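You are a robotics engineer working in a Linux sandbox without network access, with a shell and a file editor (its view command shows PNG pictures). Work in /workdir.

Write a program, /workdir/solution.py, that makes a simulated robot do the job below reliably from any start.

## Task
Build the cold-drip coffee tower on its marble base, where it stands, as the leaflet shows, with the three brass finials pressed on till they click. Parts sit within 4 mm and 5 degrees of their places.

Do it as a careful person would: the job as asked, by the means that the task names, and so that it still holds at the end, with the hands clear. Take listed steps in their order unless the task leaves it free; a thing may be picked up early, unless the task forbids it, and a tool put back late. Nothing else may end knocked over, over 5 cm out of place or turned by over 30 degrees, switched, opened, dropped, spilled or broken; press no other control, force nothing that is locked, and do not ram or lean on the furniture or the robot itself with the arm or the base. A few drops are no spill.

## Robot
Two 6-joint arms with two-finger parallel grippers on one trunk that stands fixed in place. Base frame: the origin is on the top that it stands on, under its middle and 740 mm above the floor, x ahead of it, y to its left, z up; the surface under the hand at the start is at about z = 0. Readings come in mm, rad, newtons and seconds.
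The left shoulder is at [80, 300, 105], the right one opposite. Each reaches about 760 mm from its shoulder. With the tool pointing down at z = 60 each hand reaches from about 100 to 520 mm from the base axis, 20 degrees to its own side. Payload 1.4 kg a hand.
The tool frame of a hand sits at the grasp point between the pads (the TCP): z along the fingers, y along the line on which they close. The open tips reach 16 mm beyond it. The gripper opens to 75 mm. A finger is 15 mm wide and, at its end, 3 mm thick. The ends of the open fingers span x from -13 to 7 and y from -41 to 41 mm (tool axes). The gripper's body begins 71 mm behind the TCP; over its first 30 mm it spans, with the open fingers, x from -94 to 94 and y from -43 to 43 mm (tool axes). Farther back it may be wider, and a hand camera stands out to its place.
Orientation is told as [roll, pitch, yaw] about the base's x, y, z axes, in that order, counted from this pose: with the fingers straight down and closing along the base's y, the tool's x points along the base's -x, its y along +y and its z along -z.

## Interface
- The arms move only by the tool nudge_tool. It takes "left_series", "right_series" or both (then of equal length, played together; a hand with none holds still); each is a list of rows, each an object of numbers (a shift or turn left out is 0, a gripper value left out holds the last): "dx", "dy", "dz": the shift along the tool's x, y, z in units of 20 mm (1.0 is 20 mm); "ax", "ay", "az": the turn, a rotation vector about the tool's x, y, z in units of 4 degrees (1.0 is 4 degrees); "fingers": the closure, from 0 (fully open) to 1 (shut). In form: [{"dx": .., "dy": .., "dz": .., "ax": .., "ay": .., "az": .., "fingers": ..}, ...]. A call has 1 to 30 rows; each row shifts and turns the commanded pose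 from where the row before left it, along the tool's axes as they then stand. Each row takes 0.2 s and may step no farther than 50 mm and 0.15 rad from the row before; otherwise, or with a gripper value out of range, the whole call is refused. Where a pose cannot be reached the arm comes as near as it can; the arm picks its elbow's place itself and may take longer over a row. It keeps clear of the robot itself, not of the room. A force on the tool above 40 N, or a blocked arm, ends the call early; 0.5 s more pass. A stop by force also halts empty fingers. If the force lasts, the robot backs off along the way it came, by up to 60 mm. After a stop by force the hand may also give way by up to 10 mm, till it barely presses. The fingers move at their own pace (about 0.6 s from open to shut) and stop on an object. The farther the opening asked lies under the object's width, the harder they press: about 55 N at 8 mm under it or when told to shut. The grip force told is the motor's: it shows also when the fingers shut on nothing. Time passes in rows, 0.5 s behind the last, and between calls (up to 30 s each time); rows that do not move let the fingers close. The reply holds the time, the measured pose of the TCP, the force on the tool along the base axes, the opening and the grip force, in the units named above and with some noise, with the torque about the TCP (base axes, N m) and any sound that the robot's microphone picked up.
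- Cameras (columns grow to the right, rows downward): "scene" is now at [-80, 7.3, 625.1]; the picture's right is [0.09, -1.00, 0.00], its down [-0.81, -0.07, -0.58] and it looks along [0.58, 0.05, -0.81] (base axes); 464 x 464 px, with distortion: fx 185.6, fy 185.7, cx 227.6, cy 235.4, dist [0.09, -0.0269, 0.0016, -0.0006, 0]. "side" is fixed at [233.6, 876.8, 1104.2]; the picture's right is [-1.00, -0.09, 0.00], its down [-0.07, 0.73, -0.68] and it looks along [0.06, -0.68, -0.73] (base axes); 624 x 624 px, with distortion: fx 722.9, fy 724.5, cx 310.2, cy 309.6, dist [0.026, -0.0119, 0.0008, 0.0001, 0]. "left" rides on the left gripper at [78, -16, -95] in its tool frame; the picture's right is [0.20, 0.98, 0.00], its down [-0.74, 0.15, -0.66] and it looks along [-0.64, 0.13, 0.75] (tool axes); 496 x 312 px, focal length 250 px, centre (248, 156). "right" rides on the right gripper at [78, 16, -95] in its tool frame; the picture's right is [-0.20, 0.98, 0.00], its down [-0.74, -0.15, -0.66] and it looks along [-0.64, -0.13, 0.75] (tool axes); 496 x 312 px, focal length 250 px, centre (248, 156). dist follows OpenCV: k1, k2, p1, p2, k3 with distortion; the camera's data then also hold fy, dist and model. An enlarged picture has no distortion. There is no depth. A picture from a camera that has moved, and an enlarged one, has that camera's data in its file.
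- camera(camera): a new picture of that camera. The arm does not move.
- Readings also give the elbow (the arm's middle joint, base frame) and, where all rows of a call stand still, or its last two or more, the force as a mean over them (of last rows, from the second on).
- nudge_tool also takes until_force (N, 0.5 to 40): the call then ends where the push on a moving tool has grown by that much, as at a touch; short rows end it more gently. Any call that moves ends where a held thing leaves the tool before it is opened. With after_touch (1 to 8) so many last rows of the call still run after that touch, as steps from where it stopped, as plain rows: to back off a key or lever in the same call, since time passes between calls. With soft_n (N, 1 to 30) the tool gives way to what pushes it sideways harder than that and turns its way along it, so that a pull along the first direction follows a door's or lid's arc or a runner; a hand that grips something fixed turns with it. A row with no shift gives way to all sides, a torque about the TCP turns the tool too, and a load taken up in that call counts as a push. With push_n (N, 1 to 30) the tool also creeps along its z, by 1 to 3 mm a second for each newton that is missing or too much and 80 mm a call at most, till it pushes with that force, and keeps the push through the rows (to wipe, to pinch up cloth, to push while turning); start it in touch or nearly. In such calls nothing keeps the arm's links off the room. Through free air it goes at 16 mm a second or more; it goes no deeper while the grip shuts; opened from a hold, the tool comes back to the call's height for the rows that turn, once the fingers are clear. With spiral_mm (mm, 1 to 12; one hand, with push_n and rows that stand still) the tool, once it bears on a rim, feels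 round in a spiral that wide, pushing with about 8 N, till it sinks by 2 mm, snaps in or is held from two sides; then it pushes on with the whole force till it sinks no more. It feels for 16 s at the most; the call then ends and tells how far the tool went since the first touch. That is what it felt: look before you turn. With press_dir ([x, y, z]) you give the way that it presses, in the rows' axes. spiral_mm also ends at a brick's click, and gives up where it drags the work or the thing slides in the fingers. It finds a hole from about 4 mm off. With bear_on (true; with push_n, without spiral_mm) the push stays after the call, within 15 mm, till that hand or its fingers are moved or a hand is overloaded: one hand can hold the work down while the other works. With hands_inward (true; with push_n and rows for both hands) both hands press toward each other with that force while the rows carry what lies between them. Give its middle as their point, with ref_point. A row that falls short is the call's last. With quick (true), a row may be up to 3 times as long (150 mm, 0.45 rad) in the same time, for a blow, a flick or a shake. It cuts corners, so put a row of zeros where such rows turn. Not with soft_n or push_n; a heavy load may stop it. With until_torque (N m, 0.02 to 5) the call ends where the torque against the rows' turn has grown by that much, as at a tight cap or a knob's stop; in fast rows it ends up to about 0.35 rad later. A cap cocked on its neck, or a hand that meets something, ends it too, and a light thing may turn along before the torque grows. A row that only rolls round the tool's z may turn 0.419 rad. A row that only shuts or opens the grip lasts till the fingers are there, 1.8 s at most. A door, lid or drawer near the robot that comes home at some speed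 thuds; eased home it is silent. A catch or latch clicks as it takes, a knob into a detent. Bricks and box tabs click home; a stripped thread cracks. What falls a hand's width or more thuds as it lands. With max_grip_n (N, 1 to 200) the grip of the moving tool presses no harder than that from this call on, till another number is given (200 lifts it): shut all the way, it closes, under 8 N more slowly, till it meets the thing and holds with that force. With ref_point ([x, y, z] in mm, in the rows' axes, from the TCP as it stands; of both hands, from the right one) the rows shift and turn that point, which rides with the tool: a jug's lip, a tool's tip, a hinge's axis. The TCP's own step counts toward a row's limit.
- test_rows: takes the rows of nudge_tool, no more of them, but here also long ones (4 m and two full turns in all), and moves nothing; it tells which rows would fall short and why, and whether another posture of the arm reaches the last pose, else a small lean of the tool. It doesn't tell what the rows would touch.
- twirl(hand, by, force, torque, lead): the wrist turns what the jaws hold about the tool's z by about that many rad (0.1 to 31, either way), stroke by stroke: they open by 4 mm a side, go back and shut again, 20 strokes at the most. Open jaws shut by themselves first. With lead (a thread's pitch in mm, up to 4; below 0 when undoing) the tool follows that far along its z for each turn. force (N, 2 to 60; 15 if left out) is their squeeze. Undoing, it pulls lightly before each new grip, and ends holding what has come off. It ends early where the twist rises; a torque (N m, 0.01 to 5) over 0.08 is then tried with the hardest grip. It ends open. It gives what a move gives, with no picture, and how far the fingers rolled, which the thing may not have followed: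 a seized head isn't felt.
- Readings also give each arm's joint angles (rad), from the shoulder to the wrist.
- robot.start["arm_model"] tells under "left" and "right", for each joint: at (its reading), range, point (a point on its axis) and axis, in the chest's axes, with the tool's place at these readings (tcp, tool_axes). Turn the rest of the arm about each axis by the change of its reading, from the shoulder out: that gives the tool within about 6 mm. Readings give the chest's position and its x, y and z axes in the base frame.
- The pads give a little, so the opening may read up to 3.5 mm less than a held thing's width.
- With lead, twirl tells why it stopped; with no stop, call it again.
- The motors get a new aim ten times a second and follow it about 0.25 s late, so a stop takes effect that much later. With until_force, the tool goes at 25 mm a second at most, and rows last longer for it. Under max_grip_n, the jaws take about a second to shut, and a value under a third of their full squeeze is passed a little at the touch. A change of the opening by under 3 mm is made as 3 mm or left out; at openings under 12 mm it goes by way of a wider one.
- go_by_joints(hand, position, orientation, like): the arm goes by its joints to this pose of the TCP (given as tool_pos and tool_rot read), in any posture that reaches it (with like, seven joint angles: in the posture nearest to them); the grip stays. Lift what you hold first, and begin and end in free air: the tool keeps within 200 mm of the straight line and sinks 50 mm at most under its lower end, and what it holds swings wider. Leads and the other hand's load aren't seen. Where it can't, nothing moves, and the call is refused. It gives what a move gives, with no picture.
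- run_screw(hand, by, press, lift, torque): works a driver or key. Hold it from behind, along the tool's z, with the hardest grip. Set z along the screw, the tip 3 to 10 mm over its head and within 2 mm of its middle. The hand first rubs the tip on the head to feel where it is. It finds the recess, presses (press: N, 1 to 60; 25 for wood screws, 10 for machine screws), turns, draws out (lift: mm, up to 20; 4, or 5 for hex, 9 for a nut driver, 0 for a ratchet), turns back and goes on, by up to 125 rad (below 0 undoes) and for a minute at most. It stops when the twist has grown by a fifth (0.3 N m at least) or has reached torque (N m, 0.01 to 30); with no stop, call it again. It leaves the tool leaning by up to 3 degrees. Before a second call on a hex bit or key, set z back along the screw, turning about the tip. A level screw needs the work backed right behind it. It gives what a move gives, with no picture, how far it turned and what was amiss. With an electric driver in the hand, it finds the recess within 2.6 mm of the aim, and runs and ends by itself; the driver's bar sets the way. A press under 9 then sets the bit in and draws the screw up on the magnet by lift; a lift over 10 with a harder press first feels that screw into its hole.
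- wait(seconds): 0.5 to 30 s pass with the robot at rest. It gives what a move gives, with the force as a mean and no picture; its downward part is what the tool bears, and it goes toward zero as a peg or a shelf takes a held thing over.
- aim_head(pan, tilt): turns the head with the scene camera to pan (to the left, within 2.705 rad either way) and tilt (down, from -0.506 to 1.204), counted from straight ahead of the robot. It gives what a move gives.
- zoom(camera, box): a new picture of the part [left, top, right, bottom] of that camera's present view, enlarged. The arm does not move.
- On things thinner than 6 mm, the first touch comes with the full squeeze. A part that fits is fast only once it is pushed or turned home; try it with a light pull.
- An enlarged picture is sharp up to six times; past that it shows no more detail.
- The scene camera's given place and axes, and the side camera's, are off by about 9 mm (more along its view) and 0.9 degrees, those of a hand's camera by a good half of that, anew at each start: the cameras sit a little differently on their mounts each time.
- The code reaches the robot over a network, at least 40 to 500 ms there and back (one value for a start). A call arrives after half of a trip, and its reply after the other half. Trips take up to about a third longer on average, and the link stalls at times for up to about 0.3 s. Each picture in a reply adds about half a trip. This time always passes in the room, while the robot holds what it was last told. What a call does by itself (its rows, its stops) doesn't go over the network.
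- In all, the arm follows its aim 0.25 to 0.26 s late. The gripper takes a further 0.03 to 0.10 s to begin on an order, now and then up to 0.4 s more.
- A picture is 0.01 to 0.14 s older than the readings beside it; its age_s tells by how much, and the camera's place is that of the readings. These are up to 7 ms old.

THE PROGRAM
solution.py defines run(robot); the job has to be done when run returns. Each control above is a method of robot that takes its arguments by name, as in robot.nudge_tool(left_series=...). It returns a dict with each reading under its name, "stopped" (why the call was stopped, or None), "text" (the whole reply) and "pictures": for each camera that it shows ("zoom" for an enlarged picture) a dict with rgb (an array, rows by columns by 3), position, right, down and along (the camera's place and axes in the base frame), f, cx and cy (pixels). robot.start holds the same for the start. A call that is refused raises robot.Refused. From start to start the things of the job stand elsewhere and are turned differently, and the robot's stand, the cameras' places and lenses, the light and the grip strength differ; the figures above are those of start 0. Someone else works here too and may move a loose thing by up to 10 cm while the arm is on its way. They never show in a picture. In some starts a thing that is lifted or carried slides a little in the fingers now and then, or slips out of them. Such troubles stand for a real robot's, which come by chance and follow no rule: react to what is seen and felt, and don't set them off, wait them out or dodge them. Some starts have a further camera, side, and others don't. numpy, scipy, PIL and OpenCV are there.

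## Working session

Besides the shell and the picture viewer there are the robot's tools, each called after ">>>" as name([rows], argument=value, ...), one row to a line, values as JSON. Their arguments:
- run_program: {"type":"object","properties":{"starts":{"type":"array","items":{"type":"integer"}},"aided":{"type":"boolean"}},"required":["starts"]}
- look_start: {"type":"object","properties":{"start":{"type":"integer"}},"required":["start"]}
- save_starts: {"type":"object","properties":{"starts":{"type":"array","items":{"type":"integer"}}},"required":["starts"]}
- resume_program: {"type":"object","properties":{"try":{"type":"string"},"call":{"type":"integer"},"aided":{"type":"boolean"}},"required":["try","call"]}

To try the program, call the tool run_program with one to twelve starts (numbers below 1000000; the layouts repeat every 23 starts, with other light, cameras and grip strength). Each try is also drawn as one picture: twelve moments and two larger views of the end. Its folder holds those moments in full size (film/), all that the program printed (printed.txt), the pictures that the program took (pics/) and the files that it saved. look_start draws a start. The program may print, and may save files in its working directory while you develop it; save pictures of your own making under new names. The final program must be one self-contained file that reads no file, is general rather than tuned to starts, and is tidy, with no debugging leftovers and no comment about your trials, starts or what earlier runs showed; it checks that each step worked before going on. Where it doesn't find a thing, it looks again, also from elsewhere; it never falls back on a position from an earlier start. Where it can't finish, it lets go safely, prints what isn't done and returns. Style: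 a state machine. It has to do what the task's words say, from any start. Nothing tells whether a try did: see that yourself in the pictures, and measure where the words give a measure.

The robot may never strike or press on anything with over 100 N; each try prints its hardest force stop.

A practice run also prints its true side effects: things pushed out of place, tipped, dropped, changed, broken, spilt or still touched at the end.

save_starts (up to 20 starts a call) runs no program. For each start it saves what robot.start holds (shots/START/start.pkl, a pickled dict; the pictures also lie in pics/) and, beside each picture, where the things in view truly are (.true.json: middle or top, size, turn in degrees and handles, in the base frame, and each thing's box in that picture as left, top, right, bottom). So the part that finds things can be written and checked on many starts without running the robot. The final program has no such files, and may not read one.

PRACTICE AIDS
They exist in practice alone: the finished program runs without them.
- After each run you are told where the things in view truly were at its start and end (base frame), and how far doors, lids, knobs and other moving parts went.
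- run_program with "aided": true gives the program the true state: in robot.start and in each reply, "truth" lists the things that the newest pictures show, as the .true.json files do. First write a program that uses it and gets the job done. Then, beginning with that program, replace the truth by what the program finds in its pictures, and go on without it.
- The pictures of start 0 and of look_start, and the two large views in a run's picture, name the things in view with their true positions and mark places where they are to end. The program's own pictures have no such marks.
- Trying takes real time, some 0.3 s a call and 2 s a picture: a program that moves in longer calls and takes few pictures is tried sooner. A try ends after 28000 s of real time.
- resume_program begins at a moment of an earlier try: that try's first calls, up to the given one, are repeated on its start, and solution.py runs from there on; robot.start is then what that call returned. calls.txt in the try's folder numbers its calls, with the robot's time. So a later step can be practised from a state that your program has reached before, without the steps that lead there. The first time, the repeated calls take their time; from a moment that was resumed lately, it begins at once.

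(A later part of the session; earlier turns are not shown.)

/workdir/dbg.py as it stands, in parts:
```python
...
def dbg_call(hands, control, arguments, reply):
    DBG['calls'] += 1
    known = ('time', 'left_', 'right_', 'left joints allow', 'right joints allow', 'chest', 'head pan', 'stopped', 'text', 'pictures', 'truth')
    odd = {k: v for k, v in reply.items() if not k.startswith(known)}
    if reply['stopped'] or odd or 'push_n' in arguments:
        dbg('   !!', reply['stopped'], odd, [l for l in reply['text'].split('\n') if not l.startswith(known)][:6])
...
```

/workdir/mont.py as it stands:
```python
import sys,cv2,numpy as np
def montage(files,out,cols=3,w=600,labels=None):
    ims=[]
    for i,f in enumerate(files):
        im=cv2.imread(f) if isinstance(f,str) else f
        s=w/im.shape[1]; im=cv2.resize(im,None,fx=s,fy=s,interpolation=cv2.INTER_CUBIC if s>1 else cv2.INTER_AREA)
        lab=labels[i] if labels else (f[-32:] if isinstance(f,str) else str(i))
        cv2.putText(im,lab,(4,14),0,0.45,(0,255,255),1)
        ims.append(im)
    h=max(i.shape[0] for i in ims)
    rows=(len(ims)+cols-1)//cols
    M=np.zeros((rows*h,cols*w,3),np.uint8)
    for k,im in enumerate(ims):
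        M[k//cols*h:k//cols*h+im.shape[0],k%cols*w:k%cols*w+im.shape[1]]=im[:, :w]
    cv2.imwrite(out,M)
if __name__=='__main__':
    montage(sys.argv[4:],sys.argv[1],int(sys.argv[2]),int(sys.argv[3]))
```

```bash
cd /workdir; for r in runs/018_*; do echo "== $r $(stat -c %y $r/log.txt | cut -c12-19) $(grep '^\[' $r/log.txt | tail -1)"; grep -n "SETBACK\|  !!\|RELOCK\|WIDE" $r/log.txt | grep -v "heard': 'snap'" | cut -c1-210; done | head -230
```

```text
== runs/018_start23 23:11:56 [WITHDRAW] t=2333 cpu=362 call=1111
563:SETBACK upper shelf the part does not go into its place
585:SETBACK upper shelf the part does not go into its place
608:SETBACK upper shelf the part does not go into its place
629:SETBACK upper shelf the part does not go into its place
801:SETBACK finial 3 the left arm has no free way
928:   !! None {'left hand out of reach, approached as far as the arm can': 'row 8 (row 8: joint 4 at its end (1 is at the shoulder); short by 5.0 mm and 0.017 rad)'} ['left hand out of reach, approached as far
929:SETBACK lid the left arm was stopped on its way
980:   !! None {'left hand out of reach, approached as far as the arm can': "row 11 (row 11: the arm would meet the robot's body; short by 16.0 mm and 0.052 rad)"} ["left hand out of reach, approached as far as
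981:SETBACK lid the left arm was stopped on its way
986:   !! None {'right hand out of reach, approached as far as the arm can': "row 5 (row 5: the arm would meet the robot's body; short by 4.0 mm and 0.07 rad)"} ["right hand out of reach, approached as far as t
987:SETBACK lid the right arm was stopped on its way
== runs/018_start24 22:58:08 [WITHDRAW] t=1871 cpu=292 call=936
50:   !! None {'left hand out of reach, approached as far as the arm can': "row 23 (row 23: the arm would meet the robot's body; short by 11.0 mm and 0.105 rad)"} ["left hand out of reach, approached as far as 
51:SETBACK survey the left arm was stopped on its way
54:   !! None {'left hand out of reach, approached as far as the arm can': 'row 9 (row 9: joint 4 at its end (1 is at the shoulder); short by 4.0 mm and 0.035 rad)'} ['left hand out of reach, approached as far 
55:SETBACK survey the left arm was stopped on its way
58:   !! None {'left hand out of reach, approached as far as the arm can': "row 7 (row 7: the arm would meet the robot's body; short by 3.0 mm and 0.052 rad)"} ["left hand out of reach, approached as far as the
59:SETBACK survey the left arm was stopped on its way
62:   !! None {'left hand out of reach, approached as far as the arm can': "row 8 (row 8: the arm would meet the robot's body; short by 6.0 mm and 0.052 rad)"} ["left hand out of reach, approached as far as the
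63:SETBACK survey the left arm was stopped on its way
134:   WIDE carafe 0.45 0.71 [-4.6 -3.8 -0.3] [-1.3  0.2  0. ]
561:   WIDE short post 0.69 0.8 [-0.6  0.2 -0.2] [-0.2  1.5  0. ]
796:   !! stopped in row 1 (right hand): the held thing left the tool; the commanded pose is now the measured one {} []
== runs/018_start26 22:49:24 [WITHDRAW] t=1470 cpu=261 call=801
189:SETBACK long post 2 the right arm has no free way
== runs/018_start27 22:56:52 [WITHDRAW] t=1778 cpu=277 call=863
96:SETBACK carafe the part is not where it was
136:   WIDE carafe 0.67 0.77 [ 1.4  3.2 -0.9] [-0.3 -0.3 -0. ]
== runs/018_start29 22:48:59 [WITHDRAW] t=1358 cpu=282 call=829
289:SETBACK lower shelf the part does not go into its place
414:SETBACK drip screen no grasp serves
438:   RELOCK 0.7709381309736838 [-11.8    4.88   3.95   0.01   0.03   0.01]
608:   WIDE shelf 0.34 0.82 [ 0.1 -1.9  5.9] [ 2.9 -3.9  0.7]
== runs/018_start30 22:48:39 [WITHDRAW] t=1416 cpu=258 call=803
320:   WIDE brew cup 0.47 0.84 [-0.9  1.5  0.4] [-0.8 -1.1  0. ]
326:   !! stopped in row 1 (left hand): the held thing left the tool; the commanded pose is now the measured one {} []
== runs/018_start31 22:54:25 [WITHDRAW] t=1627 cpu=251 call=820
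104:   WIDE carafe 0.66 0.78 [-1.8 -2.4 -1.7] [-2.5  3.  -0. ]
610:SETBACK finial 1 the part does not go into its place
== runs/018_start36 23:09:32 [WITHDRAW] t=2094 cpu=408 call=1073
468:   !! stopped in row 9 (left hand): the held thing left the tool; the commanded pose is now the measured one {'heard': 'thud'} ['heard: thud']
469:SETBACK short post 2 the left arm was stopped on its way
550:SETBACK short post 3 the part does not go into its place
555:   WIDE short post 0.63 0.77 [-0.6  4.8 -9. ] [ 0.9 -0.7 -0. ]
647:   !! stopped in row 8 (left hand): the held thing left the tool; the commanded pose is now the measured one {} []
648:SETBACK finial 1 the left arm was stopped on its way
891:SETBACK lid no grasp serves
903:SETBACK lid no grasp serves
915:SETBACK lid no grasp serves
927:SETBACK lid no grasp serves
== runs/018_start38 23:00:34 [WITHDRAW] t=1875 cpu=303 call=886
584:   !! stopped in row 15 (left hand): the held thing left the tool; the commanded pose is now the measured one {'heard': 'thud'} ['heard: thud']
585:SETBACK finial 1 the left arm was stopped on its way
620:   !! stopped in row 10 (right hand): the held thing left the tool; the commanded pose is now the measured one {} []
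621:SETBACK finial 1 the right arm was stopped on its way
828:   WIDE water tank 0.55 0.85 [  1.6   1.  -23.9] [ 0.6 -1.4  0. ]
856:   RELOCK 0.7444335378124656 [ 7.45 -0.68 -2.26  0.   -0.02 -0.04]
== runs/018_start41 23:28:50 [WITHDRAW] t=2621 cpu=500 call=1429
48:   !! None {'left hand out of reach, approached as far as the arm can': "row 20 (row 20: the arm would meet the robot's body; short by 6.0 mm and 0.07 rad)"} ["left hand out of reach, approached as far as th
49:SETBACK survey the left arm was stopped on its way
52:   !! None {'left hand out of reach, approached as far as the arm can': "row 3 (row 3: the arm would meet the robot's body; short by 5.0 mm and 0.105 rad)"} ["left hand out of reach, approached as far as the
53:SETBACK survey the left arm was stopped on its way
411:SETBACK filter disc the part sits askew
461:SETBACK filter disc the part sits askew
520:SETBACK filter disc the part sits askew
572:SETBACK filter disc the part sits askew
625:SETBACK filter disc the part sits askew
676:SETBACK filter disc the part sits askew
730:SETBACK drip screen the right arm has no free way
972:SETBACK finial 1 the part does not go into its place
1180:SETBACK lid no grasp serves
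1222:   !! stopped in row 12 (left hand): the arm was blocked (hand on something outside); the commanded pose is now the measured one {'heard': 'pop', 'stops so far': 1} ['heard: pop', 'stops so far: 1']
1223:SETBACK lid the left arm was stopped on its way
1228:   !! None {'stops so far': 1} ['stops so far: 1']
1229:   !! None {'stops so far': 1} ['stops so far: 1']
1230:   !! None {'stops so far': 1} ['stops so far: 1']
1231:   !! None {'stops so far': 1} ['stops so far: 1']
1232:   !! None {'stops so far': 1} ['stops so far: 1']
1233:   !! None {'stops so far': 1} ['stops so far: 1']
1234:   !! None {'stops so far': 1} ['stops so far: 1']
1235:   !! None {'stops so far': 1} ['stops so far: 1']
1236:   !! None {'stops so far': 1} ['stops so far: 1']
1237:   !! None {'stops so far': 1} ['stops so far: 1']
1238:   !! None {'stops so far': 1} ['stops so far: 1']
1239:   !! None {'stops so far': 1} ['stops so far: 1']
1240:   !! None {'stops so far': 1} ['stops so far: 1']
1241:   !! None {'stops so far': 1} ['stops so far: 1']
1242:   !! None {'stops so far': 1} ['stops so far: 1']
1243:   !! None {'stops so far': 1} ['stops so far: 1']
1244:   !! None {'stops so far': 1} ['stops so far: 1']
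1245:   !! None {'stops so far': 1} ['stops so far: 1']
1246:   !! None {'left hand out of reach, approached as far as the arm can': "row 6 (row 6: the arm would meet the robot's body; short by 5.0 mm and 0.105 rad)", 'stops so far': 1} ["left hand out of reach, app
1247:SETBACK lid the left arm was stopped on its way
1252:   !! None {'stops so far': 1} ['stops so far: 1']
1253:   !! None {'stops so far': 1} ['stops so far: 1']
1254:   !! None {'stops so far': 1} ['stops so far: 1']
1255:   !! None {'stops so far': 1} ['stops so far: 1']
1256:   !! None {'stops so far': 1} ['stops so far: 1']
1257:   !! None {'stops so far': 1} ['stops so far: 1']
1258:   !! None {'stops so far': 1} ['stops so far: 1']
1259:   !! None {'stops so far': 1} ['stops so far: 1']
1260:   !! None {'stops so far': 1} ['stops so far: 1']
1261:   !! None {'stops so far': 1} ['stops so far: 1']
1262:   !! None {'stops so far': 1} ['stops so far: 1']
1263:   !! None {'stops so far': 1} ['stops so far: 1']
1264:   !! None {'stops so far': 1} ['stops so far: 1']
1265:   !! None {'stops so far': 1} ['stops so far: 1']
1266:   !! None {'stops so far': 1} ['stops so far: 1']
1267:   !! None {'stops so far': 1} ['stops so far: 1']
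1268:   !! None {'stops so far': 1} ['stops so far: 1']
1269:   !! None {'stops so far': 1} ['stops so far: 1']
1270:   !! None {'stops so far': 1} ['stops so far: 1']
1271:   !! None {'stops so far': 1} ['stops so far: 1']
1272:   !! None {'stops so far': 1} ['stops so far: 1']
1273:   !! None {'stops so far': 1} ['stops so far: 1']
1274:   !! None {'stops so far': 1} ['stops so far: 1']
1275:   !! None {'stops so far': 1} ['stops so far: 1']
1276:   !! None {'stops so far': 1} ['stops so far: 1']
1277:   !! None {'stops so far': 1} ['stops so far: 1']
1278:   !! None {'stops so far': 1} ['stops so far: 1']
1279:   !! None {'stops so far': 1} ['stops so far: 1']
1280:   !! None {'stops so far': 1} ['stops so far: 1']
1281:   !! None {'stops so far': 1} ['stops so far: 1']
1282:   !! None {'stops so far': 1} ['stops so far: 1']
1283:   !! None {'stops so far': 1} ['stops so far: 1']
1284:   !! None {'stops so far': 1} ['stops so far: 1']
1286:   RELOCK 0.6117213700922126 [-21.86  31.49 -26.02   0.08   0.04  -0.01]
1287:   RELOCK 0.7820930990819389 [41.88 11.8   3.5   0.02 -0.07  0.01]
1293:   RELOCK 0.6148566470780439 [-20.18  25.38 -22.89   0.07   0.04  -0.01]
1295:   RELOCK 0.6289123341152695 [36.67 -5.16 -1.66 -0.02 -0.03  0.02]
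1311:   !! None {'stops so far': 1} ['stops so far: 1']
1312:   !! None {'stops so far': 1} ['stops so far: 1']
1313:   !! None {'stops so far': 1} ['stops so far: 1']
1314:   !! None {'stops so far': 1} ['stops so far: 1']
1315:   !! None {'stops so far': 1} ['stops so far: 1']
1316:   !! None {'stops so far': 1} ['stops so far: 1']
1317:   !! None {'stops so far': 1} ['stops so far: 1']
1318:   !! None {'stops so far': 1} ['stops so far: 1']
1319:   !! None {'stops so far': 1} ['stops so far: 1']
1320:   !! None {'stops so far': 1} ['stops so far: 1']
1321:   !! None {'stops so far': 1} ['stops so far: 1']
1322:   !! None {'stops so far': 1} ['stops so far: 1']
1323:   !! None {'stops so far': 1} ['stops so far: 1']
1324:   !! None {'stops so far': 1} ['stops so far: 1']
1325:   !! None {'stops so far': 1} ['stops so far: 1']
1326:   !! None {'stops so far': 1} ['stops so far: 1']
1327:   !! None {'stops so far': 1} ['stops so far: 1']
1328:   !! None {'stops so far': 1} ['stops so far: 1']
1329:   !! None {'stops so far': 1} ['stops so far: 1']
1330:   !! None {'stops so far': 1} ['stops so far: 1']
1331:   !! None {'stops so far': 1} ['stops so far: 1']
1332:   !! None {'stops so far': 1} ['stops so far: 1']
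1333:   !! None {'stops so far': 1} ['stops so far: 1']
1334:   !! None {'stops so far': 1} ['stops so far: 1']
1335:   !! None {'stops so far': 1} ['stops so far: 1']
1336:   !! None {'stops so far': 1} ['stops so far: 1']
1337:   !! None {'stops so far': 1} ['stops so far: 1']
1338:   !! None {'stops so far': 1} ['stops so far: 1']
1339:   !! None {'stops so far': 1} ['stops so far: 1']
1340:   !! None {'stops so far': 1} ['stops so far: 1']
1341:   !! None {'stops so far': 1} ['stops so far: 1']
1342:   !! None {'stops so far': 1} ['stops so far: 1']
1343:   !! None {'stops so far': 1} ['stops so far: 1']
1344:   !! None {'stops so far': 1} ['stops so far: 1']
1367:   !! None {'stops so far': 1} ['stops so far: 1']
== runs/018_start43 22:49:11 [WITHDRAW] t=1429 cpu=258 call=805
338:   WIDE brew cup 0.56 0.8 [-1.7  3.6  0.7] [ 0.3 -0.7 -0. ]
== runs/018_start44 23:19:10 [WITHDRAW] t=2245 cpu=343 call=1022
101:   WIDE carafe 0.43 0.78 [-13.9  21.3   0. ] [-1.7 -1.3  0. ]
118:   !! stopped in row 10 (left hand): the held thing left the tool; the commanded pose is now the measured one {} []
119:SETBACK carafe the left arm was stopped on its way
503:SETBACK short post 1 the part does not go into its place
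505:   WIDE short post 0.74 0.88 [ -0.7   0.9 -12.4] [ 1.   1.2 -0. ]
658:   !! None {'left hand out of reach, approached as far as the arm can': "row 1 (row 1: the arm would meet the robot's body; short by 4.0 mm and 0.0 rad)"} ["left hand out of reach, approached as far as the 
659:SETBACK finial 1 the left hand was stopped
664:   !! None {'left hand out of reach, approached as far as the arm can': "row 17 (row 17: the arm would meet the robot's body; short by 7.0 mm and 0.087 rad)"} ["left hand out of reach, approached as far as 
665:SETBACK finial 1 the left arm was stopped on its way
719:   !! None {'left hand out of reach, approached as far as the arm can': "row 1 (row 1: the arm would meet the robot's body; short by 3.0 mm and 0.0 rad)"} ["left hand out of reach, approached as far as the 
720:SETBACK finial 2 the left hand was stopped
755:SETBACK finial 2 the part does not go into its place
776:SETBACK finial 2 the part does not go into its place
797:SETBACK finial 2 the part does not go into its place
858:SETBACK finial 2 the part does not go into its place
879:SETBACK finial 2 the part does not go into its place
900:SETBACK finial 2 the part does not go into its place
964:   !! None {'heard': 'thud'} ['heard: thud']
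966:SETBACK finial 2 the finial does not click
```

```bash
cd /workdir; sed -i "s/'chest', 'head pan', 'stopped'/'chest', 'head pan', 'stops so', 'stopped'/" dbg.py; sed -n '640,760p' runs/018_start44/log.txt | grep -v steer | cut -c1-140
```

```text
   aim -3.1 reads [-0.  -0.1  1.2] [-0.4 -0.8  0. ] F [-0.8 -0.1  1.3]
   aim -7.3 reads [ 0.9 -1.5  2.2] [-0.7 -1.5 -0.1] F [0.7 0.1 4.9]
   v185 l lock 0.79 shelf:0.85 short:0.84
   v186 r lock 0.77 shelf:0.82 shelf:0.75 short:0.73 short:0.75 long:0.81
   offset [ 0.7 -1.1  2.5] [-0.8 -1.7 -0.1] F [-0.08  0.25  3.12] doubt 0.82
[RELEASE] t=1487 cpu=245 call=683
[CHECK] t=1495 cpu=245 call=686
   v187 l lock 0.8 shelf:0.84 short:0.80
   v188 r lock 0.78 shelf:0.81 shelf:0.73 short:0.78 long:0.82 short:0.80
   offset [-0.1 -0.6  0.2] [ 0.   0.1 -0. ] F [-0.39  0.38 -1.04] doubt 0.61
[CHOOSE] t=1496 cpu=246 call=689
finial 1 left cost 2.2 slant 60 from [196. 225.  14.] [-0.86 -0.49  0.09] rest False
[REACH] t=1496 cpu=246 call=689
   v189 l lock 0.78 finial:0.83 finial:0.83 finial:0.83
[GRASP] t=1515 cpu=247 call=695
   !! None {'left hand out of reach, approached as far as the arm can': "row 1 (row 1: the arm would meet the robot's body; short by 4.0 mm 
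SETBACK finial 1 the left hand was stopped
[RECOVER] t=1518 cpu=247 call=697
[CHOOSE] t=1518 cpu=247 call=697
finial 1 left cost 2.2 slant 65 from [238. 123.  20.] [0.25 0.96 0.11] rest False
[REACH] t=1518 cpu=247 call=697
   !! None {'left hand out of reach, approached as far as the arm can': "row 17 (row 17: the arm would meet the robot's body; short by 7.0 m
SETBACK finial 1 the left arm was stopped on its way
[RECOVER] t=1523 cpu=247 call=698
[CHOOSE] t=1523 cpu=247 call=698
finial 1 right cost 2.3 slant 90 from [238. 123.  20.] [0.25 0.96 0.11] rest False
[REACH] t=1523 cpu=248 call=698
   v190 r lock 0.7 marble:0.70 mat:0.62 finial:0.80
[GRASP] t=1538 cpu=250 call=703
   v191 r lock 0.72 finial:0.81
   gap 20.7 for 22
   v192 r lock 0.71 finial:0.83
   in hand [-1.  -0.2 -2.5] [ 0.7 -0.1  0.3] gap 20.7
[CARRY] t=1556 cpu=251 call=715
   v193 r lock 0.8 shelf:0.80 finial:0.81 short:0.82
   v194 l lock 0.8 shelf:0.80 finial:0.79 short:0.75
   offset [-1.9  0.  24. ] [-1.2  0.2  0.4] F [-0.06  0.11 -0.16] doubt 0.58
[SEAT] t=1582 cpu=254 call=723
   v195 r lock 0.8 shelf:0.80 short:0.81 finial:0.81
   v196 l lock 0.8 shelf:0.83 finial:0.79 short:0.75
   offset [ 0.1  0.8 14.5] [-0.7  0.5  0.1] F [ 0.27  0.35 -0.59] doubt 0.47
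   aim 8.5 reads [-0.5 -0.1 10.5] [ 0.1 -0.2 -0.1] F [ 0.5  0.3 -0.4]
   aim 3.5 reads [-0.2 -0.1  4.8] [ 0.3 -0.5  0. ] F [ 0.5 -0.3 -0.9]
   aim -4.3 reads [0.6 0.2 1.1] [ 0.8 -1.2 -0. ] F [-0.3  1.7  1.3]
   aim -8.4 reads [0.3 0.  0.9] [ 0.8 -1.7  0.1] F [-0.4 -0.5  1.5]
   v197 r lock 0.8 shelf:0.81 short:0.79
   v198 l lock 0.83 shelf:0.84 finial:0.75
   offset [-0.7  1.   2.1] [ 1.  -2.   0.1] F [0.2  0.02 1.6 ] doubt 0.52
[PRESS] t=1605 cpu=257 call=739
   !! None {'heard': 'snap'} ['heard: snap']
   press 19.0 snap reads [ 0.3 -0.7  0.4] [-0.2  0.3  0.1] F [-0.4  1.1  0.1]
[RELEASE] t=1610 cpu=257 call=740
[CHECK] t=1616 cpu=257 call=743
   v199 r lock 0.82 shelf:0.82 short:0.85 finial:0.80
   v200 l lock 0.8 finial:0.80 shelf:0.82
   offset [-0.2  0.3  0.3] [-0.2 -0.6 -0. ] F [-0.17 -0.05 -0.52] doubt 0.53
[CHOOSE] t=1617 cpu=258 call=746
finial 2 left cost 2.1 slant 55 from [196. 227.  13.] [-0.87 -0.48  0.09] rest False
[REACH] t=1617 cpu=258 call=746
   v201 l lock 0.78 finial:0.86 finial:0.84
[GRASP] t=1636 cpu=259 call=751
   !! None {'left hand out of reach, approached as far as the arm can': "row 1 (row 1: the arm would meet the robot's body; short by 3.0 mm 
SETBACK finial 2 the left hand was stopped
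[RECOVER] t=1638 cpu=259 call=752
[CHOOSE] t=1638 cpu=259 call=752
finial 2 right cost 2.6 slant 85 from [191.  41.  12.] [-0.99  0.04  0.12] rest False
[REACH] t=1638 cpu=260 call=752
   v202 r lock 0.8 finial:0.76
[GRASP] t=1657 cpu=260 call=757
   v203 r lock 0.8 finial:0.77
   gap 21.0 for 22
   v204 r lock 0.86 finial:0.80
   in hand [-1.2 -0.  -1.5] [-0.2  1.3  0.9] gap 21.0
[CARRY] t=1669 cpu=261 call=765
   v205 r lock 0.86 shelf:0.87 finial:0.85 short:0.87
[SEAT] t=1685 cpu=265 call=769
   v206 r lock 0.83 shelf:0.84 finial:0.83 short:0.79
   v207 l lock 0.86 shelf:0.88
   offset [-1.6  1.7 11.7] [-0.6 -0.3  0.2] F [0.21 0.3  0.67] doubt 0.51
   aim 6.2 reads [ 0.4  1.1 11.1] [ 2.1 -0.7 -0.3] F [ 0.  -0.1  2.8]
   aim 1.2 reads [-0.4  1.  11.2] [ 2.6 -1.1 -0.4] F [0.2 2.6 6.6]
   push 1.5 reads [ 0.1  0.6 10.8] [ 0.6 -0.1 -0.2] F [-0.4  0.   3.7]
   push 3.0 reads [ 0.   1.3 10.5] [ 1.3 -0.2 -0. ] F [ 0.1 -0.1  4.6]
   push 4.5 reads [ 0.   1.7 10.3] [ 1.  -0.4  0.1] F [-0.4 -0.7  6.2]
   push 6.0 reads [-0.3  1.8  9.8] [ 0.6 -0.2  0.2] F [ 0.1 -1.5  6.3]
SETBACK finial 2 the part does not go into its place
[RECOVER] t=1719 cpu=267 call=784
   v208 r lock 0.83 finial:0.82
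[CARRY] t=1725 cpu=267 call=788
   v209 r lock 0.83 shelf:0.85 finial:0.84 short:0.81
[SEAT] t=1729 cpu=269 call=791
```

View /workdir/runs/018_start44/film.png

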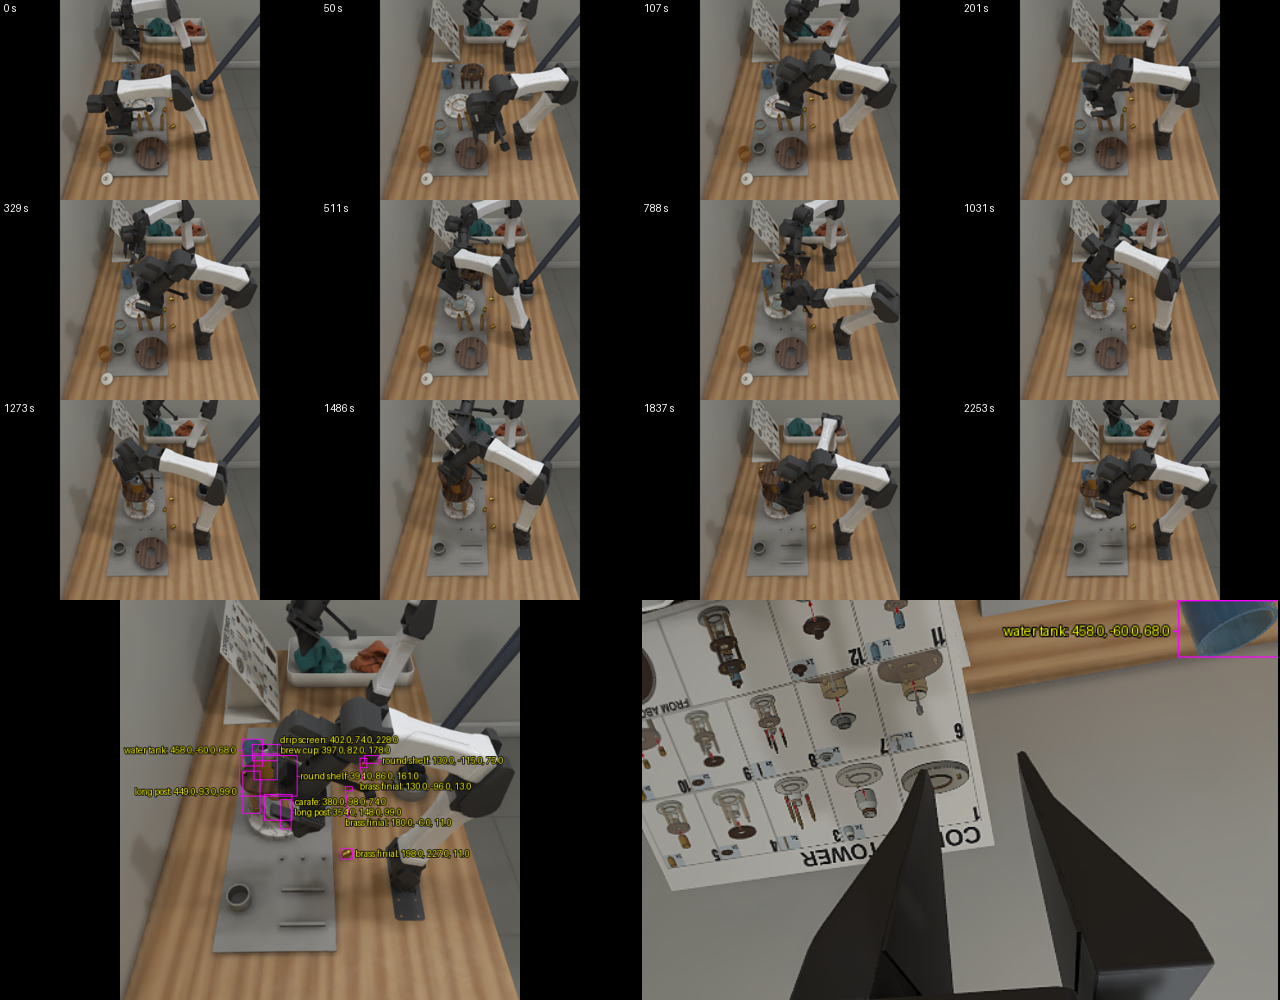

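```bash
cd /workdir; sed -n '760,990p' runs/018_start44/log.txt | grep -v "steer\|push [34]\|push 1" | cut -c1-125 | awk 'NR>32' | tail -105
```

```text
[REACH] t=1867 cpu=289 call=856
   v224 r lock 0.7 finial:0.80
[GRASP] t=1876 cpu=290 call=860
   v225 r lock 0.73 finial:0.81
   gap 20.7 for 22
   v226 r lock 0.71 finial:0.82
   in hand [-0.5 -0.2 -0.8] [-0.1  0.1  0.7] gap 20.7
[CARRY] t=1890 cpu=291 call=869
   v227 r lock 0.86 shelf:0.86 finial:0.84 short:0.84
[SEAT] t=1904 cpu=294 call=873
   v228 r lock 0.84 shelf:0.85 finial:0.84 short:0.84
   v229 l lock 0.87 shelf:0.88
   offset [-1.2 -0.7 11.9] [-0.2 -0.1 -0.1] F [ 0.19 -0.51 -0.06] doubt 0.51
   aim 6.3 reads [ 1.7  2.  11.5] [ 2.1 -0.8 -0.5] F [0.7 1.  4.4]
   aim 1.3 reads [ 0.6 -0.1 10.7] [ 2.4 -0.8 -0.3] F [0.1 0.3 4.1]
   push 6.0 reads [-0.   1.4  9.5] [ 0.8 -0.4  0. ] F [-0.8 -0.8  8.2]
SETBACK finial 2 the part does not go into its place
[RECOVER] t=1939 cpu=295 call=888
   v230 r lock 0.83 finial:0.84
[CARRY] t=1944 cpu=296 call=892
   v231 r lock 0.85 shelf:0.85 finial:0.84 short:0.83
[SEAT] t=1949 cpu=297 call=895
   v232 r lock 0.83 shelf:0.85 finial:0.82 short:0.80
   v233 l lock 0.86 shelf:0.87
   offset [ 0.3  0.4 12. ] [ 0.5 -0.3 -0.1] F [-0.09 -0.53  1.91] doubt 0.55
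   aim 7.1 reads [ 0.9  2.  11.2] [ 2.2 -0.8 -0.2] F [0.8 1.3 4.3]
   aim 2.1 reads [ 0.8  0.6 11.3] [ 2.9 -0.7 -0.1] F [-1.1 -1.1  4.6]
   push 6.0 reads [-0.3  1.7 10. ] [ 1.  -0.1  0.3] F [-1.6 -0.8  8.1]
SETBACK finial 2 the part does not go into its place
[RECOVER] t=1983 cpu=298 call=910
   v234 r lock 0.82 finial:0.80
[CARRY] t=1988 cpu=299 call=914
   v235 r lock 0.84 shelf:0.85 finial:0.84 short:0.84
[SEAT] t=1992 cpu=300 call=917
   v236 r lock 0.83 shelf:0.85 finial:0.84 short:0.80
   v237 l lock 0.86 shelf:0.86
   offset [ 0.7  0.4 12.1] [ 0.  -0.  -0.1] F [0.04 1.11 3.13] doubt 0.55
   aim 6.6 reads [ 0.2  1.4 11.3] [ 2.1 -0.6 -0.1] F [0.1 1.1 5.1]
   aim 1.6 reads [ 0.8  1.8 11.1] [ 2.7 -1.  -0.1] F [0.6 0.8 5. ]
   push 6.0 reads [-0.7  1.5  9.9] [ 1.  -0.1  0.3] F [-0.6 -1.5  6.9]
SETBACK finial 2 the part does not go into its place
[RECOVER] t=2027 cpu=302 call=932
   v238 r lock 0.84 finial:0.83
[CARRY] t=2033 cpu=308 call=936
   v239 r lock 0.79 finial:0.70 mat:0.80
[SEAT] t=2052 cpu=311 call=940
   v240 r lock 0.77 finial:0.71 mat:0.77
   v241 l lock 0.37 
   offset [-0.8 -2.4  3.1] [ 0.4  1.1 -0.9] F [-0.2  -0.68 -0.87] doubt 0.72
   aim -2.5 reads [0.1 0.3 0.1] [-0.3  0.2 -0.2] F [-0.4 -0.1  1.2]
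   v242 r lock 0.79 finial:0.73 mat:0.80
   v243 l lock 0.37 
   offset [ 1.1  1.7 -2.3] [ 2.1 -0.6 -0.3] F [0.46 0.58 2.08] doubt 0.99
[RELEASE] t=2067 cpu=314 call=951
[CHECK] t=2075 cpu=314 call=954
[CHOOSE] t=2075 cpu=314 call=954
[FIND] t=2075 cpu=314 call=954
   v244 l lock 0.71 
   set_962 1
   trial finial [27, 27, 27, 19, 11, 0] colour 0.54 (array([177.,  -5.,  12.]), array([0.02, 1.  , 0.05]))
   v245 l lock None 
[CHOOSE] t=2098 cpu=318 call=962
finial 2 right cost 2.2 slant 80 from [177.  -5.  12.] [0.02 1.   0.05] rest False
[REACH] t=2098 cpu=319 call=962
   v246 r lock 0.68 finial:0.77
[GRASP] t=2118 cpu=321 call=966
   v247 r lock 0.71 finial:0.78
   gap 20.7 for 22
   v248 r lock 0.72 finial:0.84
   in hand [-0.3 -0.4  0.5] [-0.1  0.4  0.5] gap 20.7
[CARRY] t=2132 cpu=322 call=975
   v249 r lock 0.36 shelf:0.26 finial:0.85 short:0.25
   v250 l lock 0.25 shelf:0.25 short:0.32 finial:0.85
   offset [-5.4 -2.  25. ] [-0.3 -0.3  0.8] F [-0.22 -0.4  -0.65] doubt 0.85
[SEAT] t=2153 cpu=327 call=982
   v251 r lock 0.32 shelf:0.22 finial:0.59 short:0.24
   v252 l lock 0.24 shelf:0.20 finial:0.84 short:0.41
   offset [-0.9 -1.2 10.3] [-0.9  0.1  0.4] F [-0.48 -0.73 -0.84] doubt 0.82
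   aim -3.0 reads [1.  2.2 2.6] [ 1.4 -0.6 -0.1] F [-0.7  0.8  1.9]
   aim -8.6 reads [0.7 2.8 2.3] [ 2.5 -0.9 -0.1] F [0.5 0.8 3.5]
   v253 r lock 0.39 shelf:0.33 short:0.46 finial:0.63
   v254 l lock 0.21 shelf:0.24 finial:0.83 short:0.50
   offset [1.2 2.6 2.6] [ 2.7 -0.5  0. ] F [-0.36  1.23  3.1 ] doubt 1.47
[PRESS] t=2174 cpu=332 call=996
   press 19.0  reads [-0.4  4.3 -3.3] [-0.1  0.8  0.4] F [0.5 2.4 4.2]
   press 22.5  reads [-2.4  7.2 -5. ] [0.5 0.5 1.3] F [1.1 3.5 5.2]
   !! None {'heard': 'thud'} ['heard: thud']
   press 26.0 thud reads [ -4.7  -4.1 -42.2] [-6.9  2.7  0.8] F [-0.1 -0.4 -1.5]
SETBACK finial 2 the finial does not click
[RECOVER] t=2190 cpu=332 call=999
   v255 r lock 0.08 finial:0.84
[CARRY] t=2197 cpu=338 call=1003
   v256 r lock 0.75 finial:0.81 mat:0.72
[SEAT] t=2222 cpu=339 call=1008
   v257 r lock 0.78 finial:0.81 mat:0.76
   v258 l lock 0.19 
   offset [ 0.3 -4.8  3.6] [-1.5  0.2 -0.1] F [-0.19 -0.32 -0.81] doubt 0.69
   aim -2.1 reads [-0.3 -0.5 -0.5] [ 0.  -0.1 -0.1] F [-0.2 -0.3  0.2]
   v259 r lock 0.82 finial:0.80 mat:0.81
   v260 l lock 0.2 
   offset [ 1.5 -0.  -2.1] [ 0.1 -0.3  0.1] F [ 0.31  0.14 -0.61] doubt 0.99
[RELEASE] t=2237 cpu=342 call=1019
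[CHECK] t=2245 cpu=343 call=1022
[CHOOSE] t=2245 cpu=343 call=1022
[WITHDRAW] t=2245 cpu=343 call=1022
```

```bash
cd /workdir; cat > ov.py <<'EOF'
# ov.py run n1 n2 ... : montage of debug overlays
import sys,cv2
from mont import montage
ims=[cv2.imread('runs/%s/v%03d.jpg'%(sys.argv[1],int(n))) for n in sys.argv[2:]]
montage(ims,'v/m1.png',2 if len(ims)<5 else 3,620 if len(ims)<5 else 480,sys.argv[2:])
EOF
python ov.py 018_start44 205 206 207 210 211 214
```

```text
(no output)
```

View /workdir/v/m1.png

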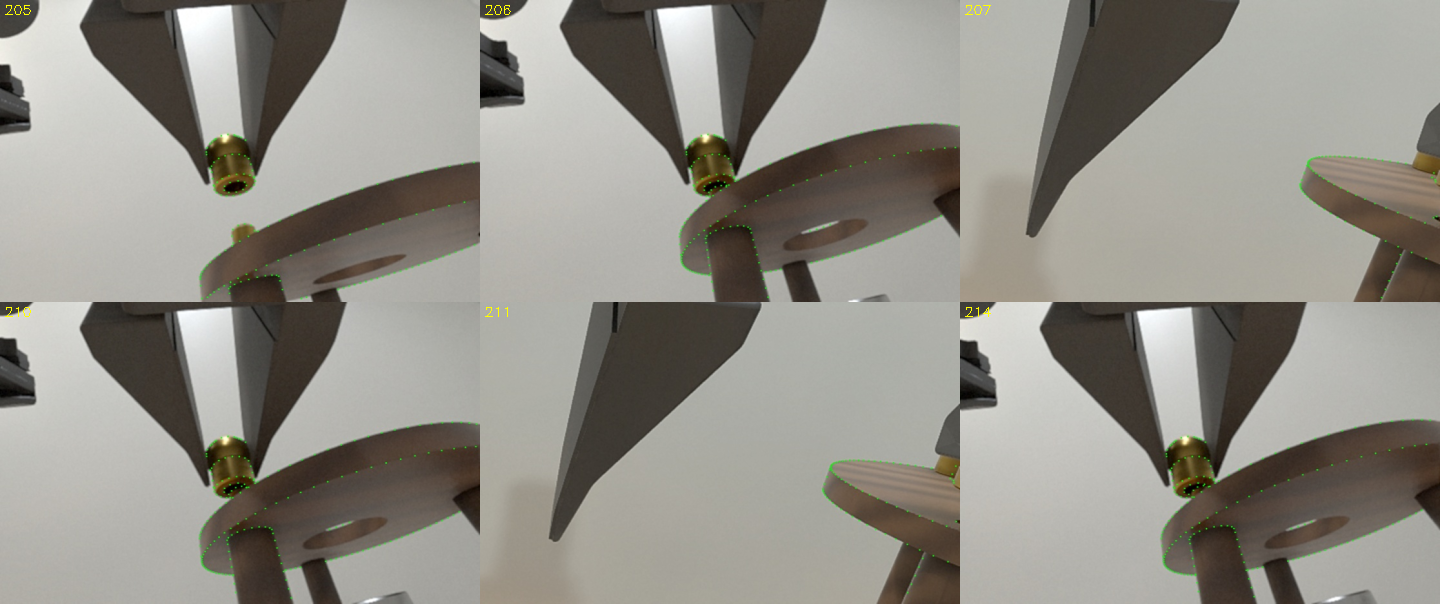

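```bash
cd /workdir; python ov.py 018_start44 238 239 241 244 246 249; ls runs/018_start44/film | tr '\n' ' '; sed -n '932,975p' runs/018_start44/calls.txt | cut -c1-110
```

```text
00_0s.png 01_50s.png 02_107s.png 03_201s.png 04_329s.png 05_511s.png 06_788s.png 07_1031s.png 08_1273s.png 09_1486s.png 10_1837s.png 11_2253s.png 932 2027.1 s nudge_tool
933 2029.1 s wait
934 2031.1 s nudge_tool
935 2032.6 s wait
936 2033.1 s camera
937 2049.1 s nudge_tool
938 2050.8 s nudge_tool
939 2052.3 s wait
940 2052.8 s camera
941 2055.3 s nudge_tool
942 2056.6 s nudge_tool
943 2058.1 s wait
944 2058.5 s camera
945 2059.7 s zoom
946 2062.2 s nudge_tool
947 2063.6 s nudge_tool
948 2065.2 s nudge_tool
949 2066.7 s wait
950 2067.2 s camera
951 2068.5 s zoom
952 2071.0 s nudge_tool
953 2072.4 s nudge_tool
954 2075.0 s nudge_tool
955 2082.7 s nudge_tool
956 2084.1 s nudge_tool
957 2092.3 s nudge_tool
958 2094.8 s nudge_tool
959 2096.1 s nudge_tool
960 2097.5 s wait
961 2097.9 s camera
962 2098.9 s zoom
963 2109.1 s nudge_tool
964 2116.3 s nudge_tool
965 2117.9 s wait
966 2118.3 s camera
967 2121.1 s nudge_tool
968 2122.6 s wait
969 2123.1 s camera
970 2125.5 s nudge_tool
971 2126.8 s nudge_tool
972 2128.2 s nudge_tool
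973 2130.3 s nudge_tool
974 2131.9 s wait
975 2132.4 s camera
```

View /workdir/v/m1.png

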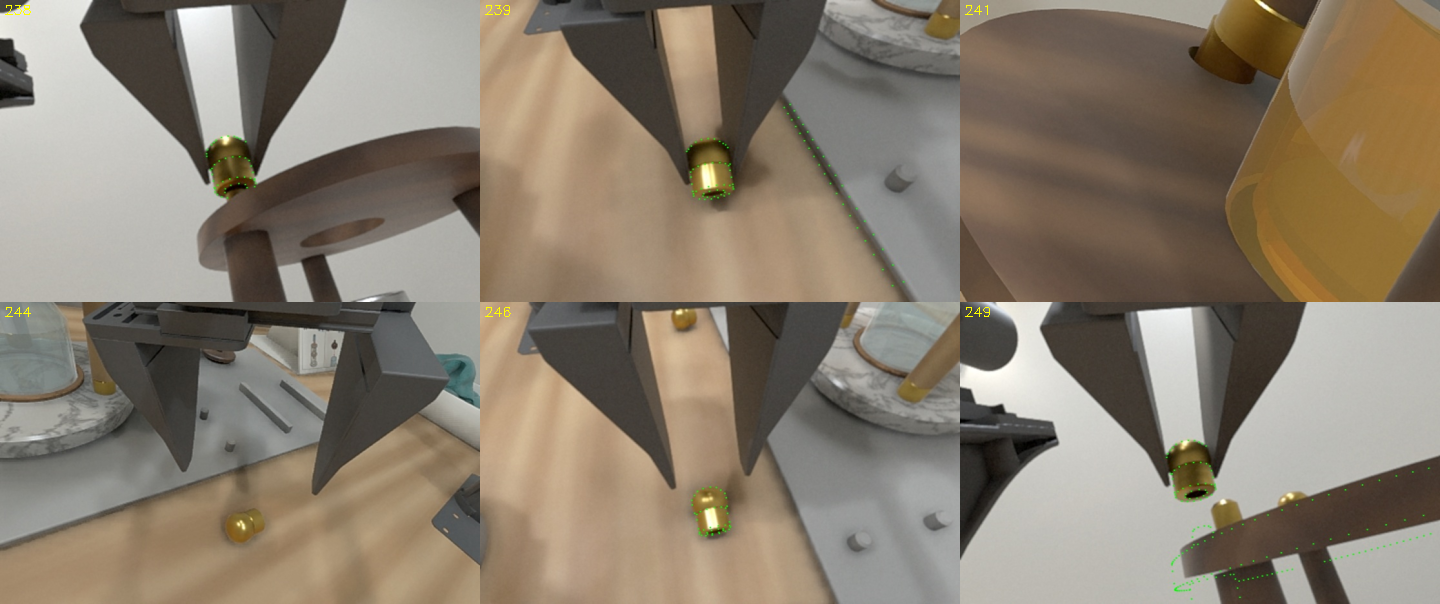

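```bash
cd /workdir; sed -n '1168,1232p' runs/018_start41/log.txt | grep -v "steer\|stops so far': 1} \[" | cut -c1-150; ls runs/018_start41/state_1[23]*
```

```text
[RELEASE] t=2111 cpu=401 call=1226
[CHECK] t=2117 cpu=401 call=1229
[CHOOSE] t=2117 cpu=401 call=1229
[FIND] t=2117 cpu=401 call=1229
   v327 r lock 0.75 
   set_1234 1
   trial lid [12, 7, 6, 5, 5, 0] colour 0.50 (array([501., -71.,  19.]), array([-0.36,  0.41, -0.84]))
   trial lid [10, 9, 5, 5, 3, 0] colour 0.50 (array([527., -69.,  22.]), array([-0.59, -0.37, -0.72]))
   trial lid [12, 9, 4, 0] colour 0.49 (array([499., -53.,  19.]), array([-0.23, -0.52, -0.83]))
   trial lid [9, 7, 4, 0] colour 0.38 (array([505., -49.,  18.]), array([-0.55, -0.41, -0.73]))
   v328 r lock None 
[CHOOSE] t=2123 cpu=404 call=1234
SETBACK lid no grasp serves
[RECOVER] t=2123 cpu=407 call=1234
[CHOOSE] t=2123 cpu=407 call=1234
[FIND] t=2123 cpu=407 call=1234
   v329 r lock 0.4 
   set_1238 1
   trial lid [9, 8, 7, 4, 4, 0] colour 0.51 (array([514., -55.,  14.]), array([-0.48,  0.51, -0.71]))
   trial lid [8, 7, 7, 5, 0] colour 0.50 (array([527., -33.,  23.]), array([-0.23, -0.65, -0.73]))
   trial lid [10, 8, 7, 6, 2, 0] colour 0.47 (array([501., -55.,  24.]), array([-0.51,  0.36, -0.79]))
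   trial lid [10, 9, 4, 0] colour 0.43 (array([501., -55.,  24.]), array([-0.5 ,  0.35, -0.79]))
[CHOOSE] t=2133 cpu=411 call=1238
[FIND] t=2133 cpu=411 call=1238
   set_1248 3
   trial lid [8, 5, 5, 0, 0] colour 0.14 (array([636., 110.,  13.]), array([-0.05,  0.01,  1.  ]))
   trial lid [7, 6, 5, 5, 5, 0] colour 0.19 (array([472., -75.,  30.]), array([ 0.49, -0.57, -0.66]))
   trial lid [5, 3, 3, 2, 2, 0] colour 0.19 (array([ 649., -113.,   15.]), array([-0.71, -0.01, -0.7 ]))
   trial lid [7, 7, 7, 7, 6, 0] colour 0.18 (array([457., -78.,  21.]), array([ 0.69, -0.08, -0.72]))
   v330 r lock 0.7 
   v331 r lock 0.58 
   v332 r lock 0.72 
   set_1298 15
   trial lid [5, 5, 5, 4, 3, 0] colour 0.31 (array([506., -28.,  32.]), array([-0.62, -0.15, -0.77]))
   trial lid [4, 4, 3, 3, 0] colour 0.29 (array([ 312., -489.,   25.]), array([ 0.26,  0.69, -0.68]))
   trial lid [6, 5, 5, 5, 3, 0] colour 0.28 (array([514., -63.,  35.]), array([-0.63, -0.28, -0.72]))
   trial lid [0] colour 0.26 False
   v333 l lock 0.72 
   v334 l lock 0.75 
   v335 l lock 0.78 
   v336 l lock 0.81 
   v337 l lock 0.79 
   v338 l lock 0.78 
   v339 l lock 0.77 
   v340 l lock 0.78 
   v341 r lock 0.74 
   v342 r lock 0.74 
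   v343 r lock 0.75 
   v344 r lock 0.83 
   v345 r lock None 
   v346 r lock None 
   v347 r lock 0.75 
[CHOOSE] t=2289 cpu=446 call=1298
[FIND] t=2289 cpu=446 call=1298
SETBACK lid the left arm was stopped on its way
[RECOVER] t=2322 cpu=447 call=1306
[CHOOSE] t=2322 cpu=447 call=1306
[FIND] t=2322 cpu=447 call=1306
   set_1306 0
runs/018_start41/state_1217.pkl
runs/018_start41/state_1229.pkl
runs/018_start41/state_1234.pkl
runs/018_start41/state_1238.pkl
runs/018_start41/state_1298.pkl
runs/018_start41/state_1306.pkl
runs/018_start41/state_1332.pkl
runs/018_start41/state_1380.pkl
```

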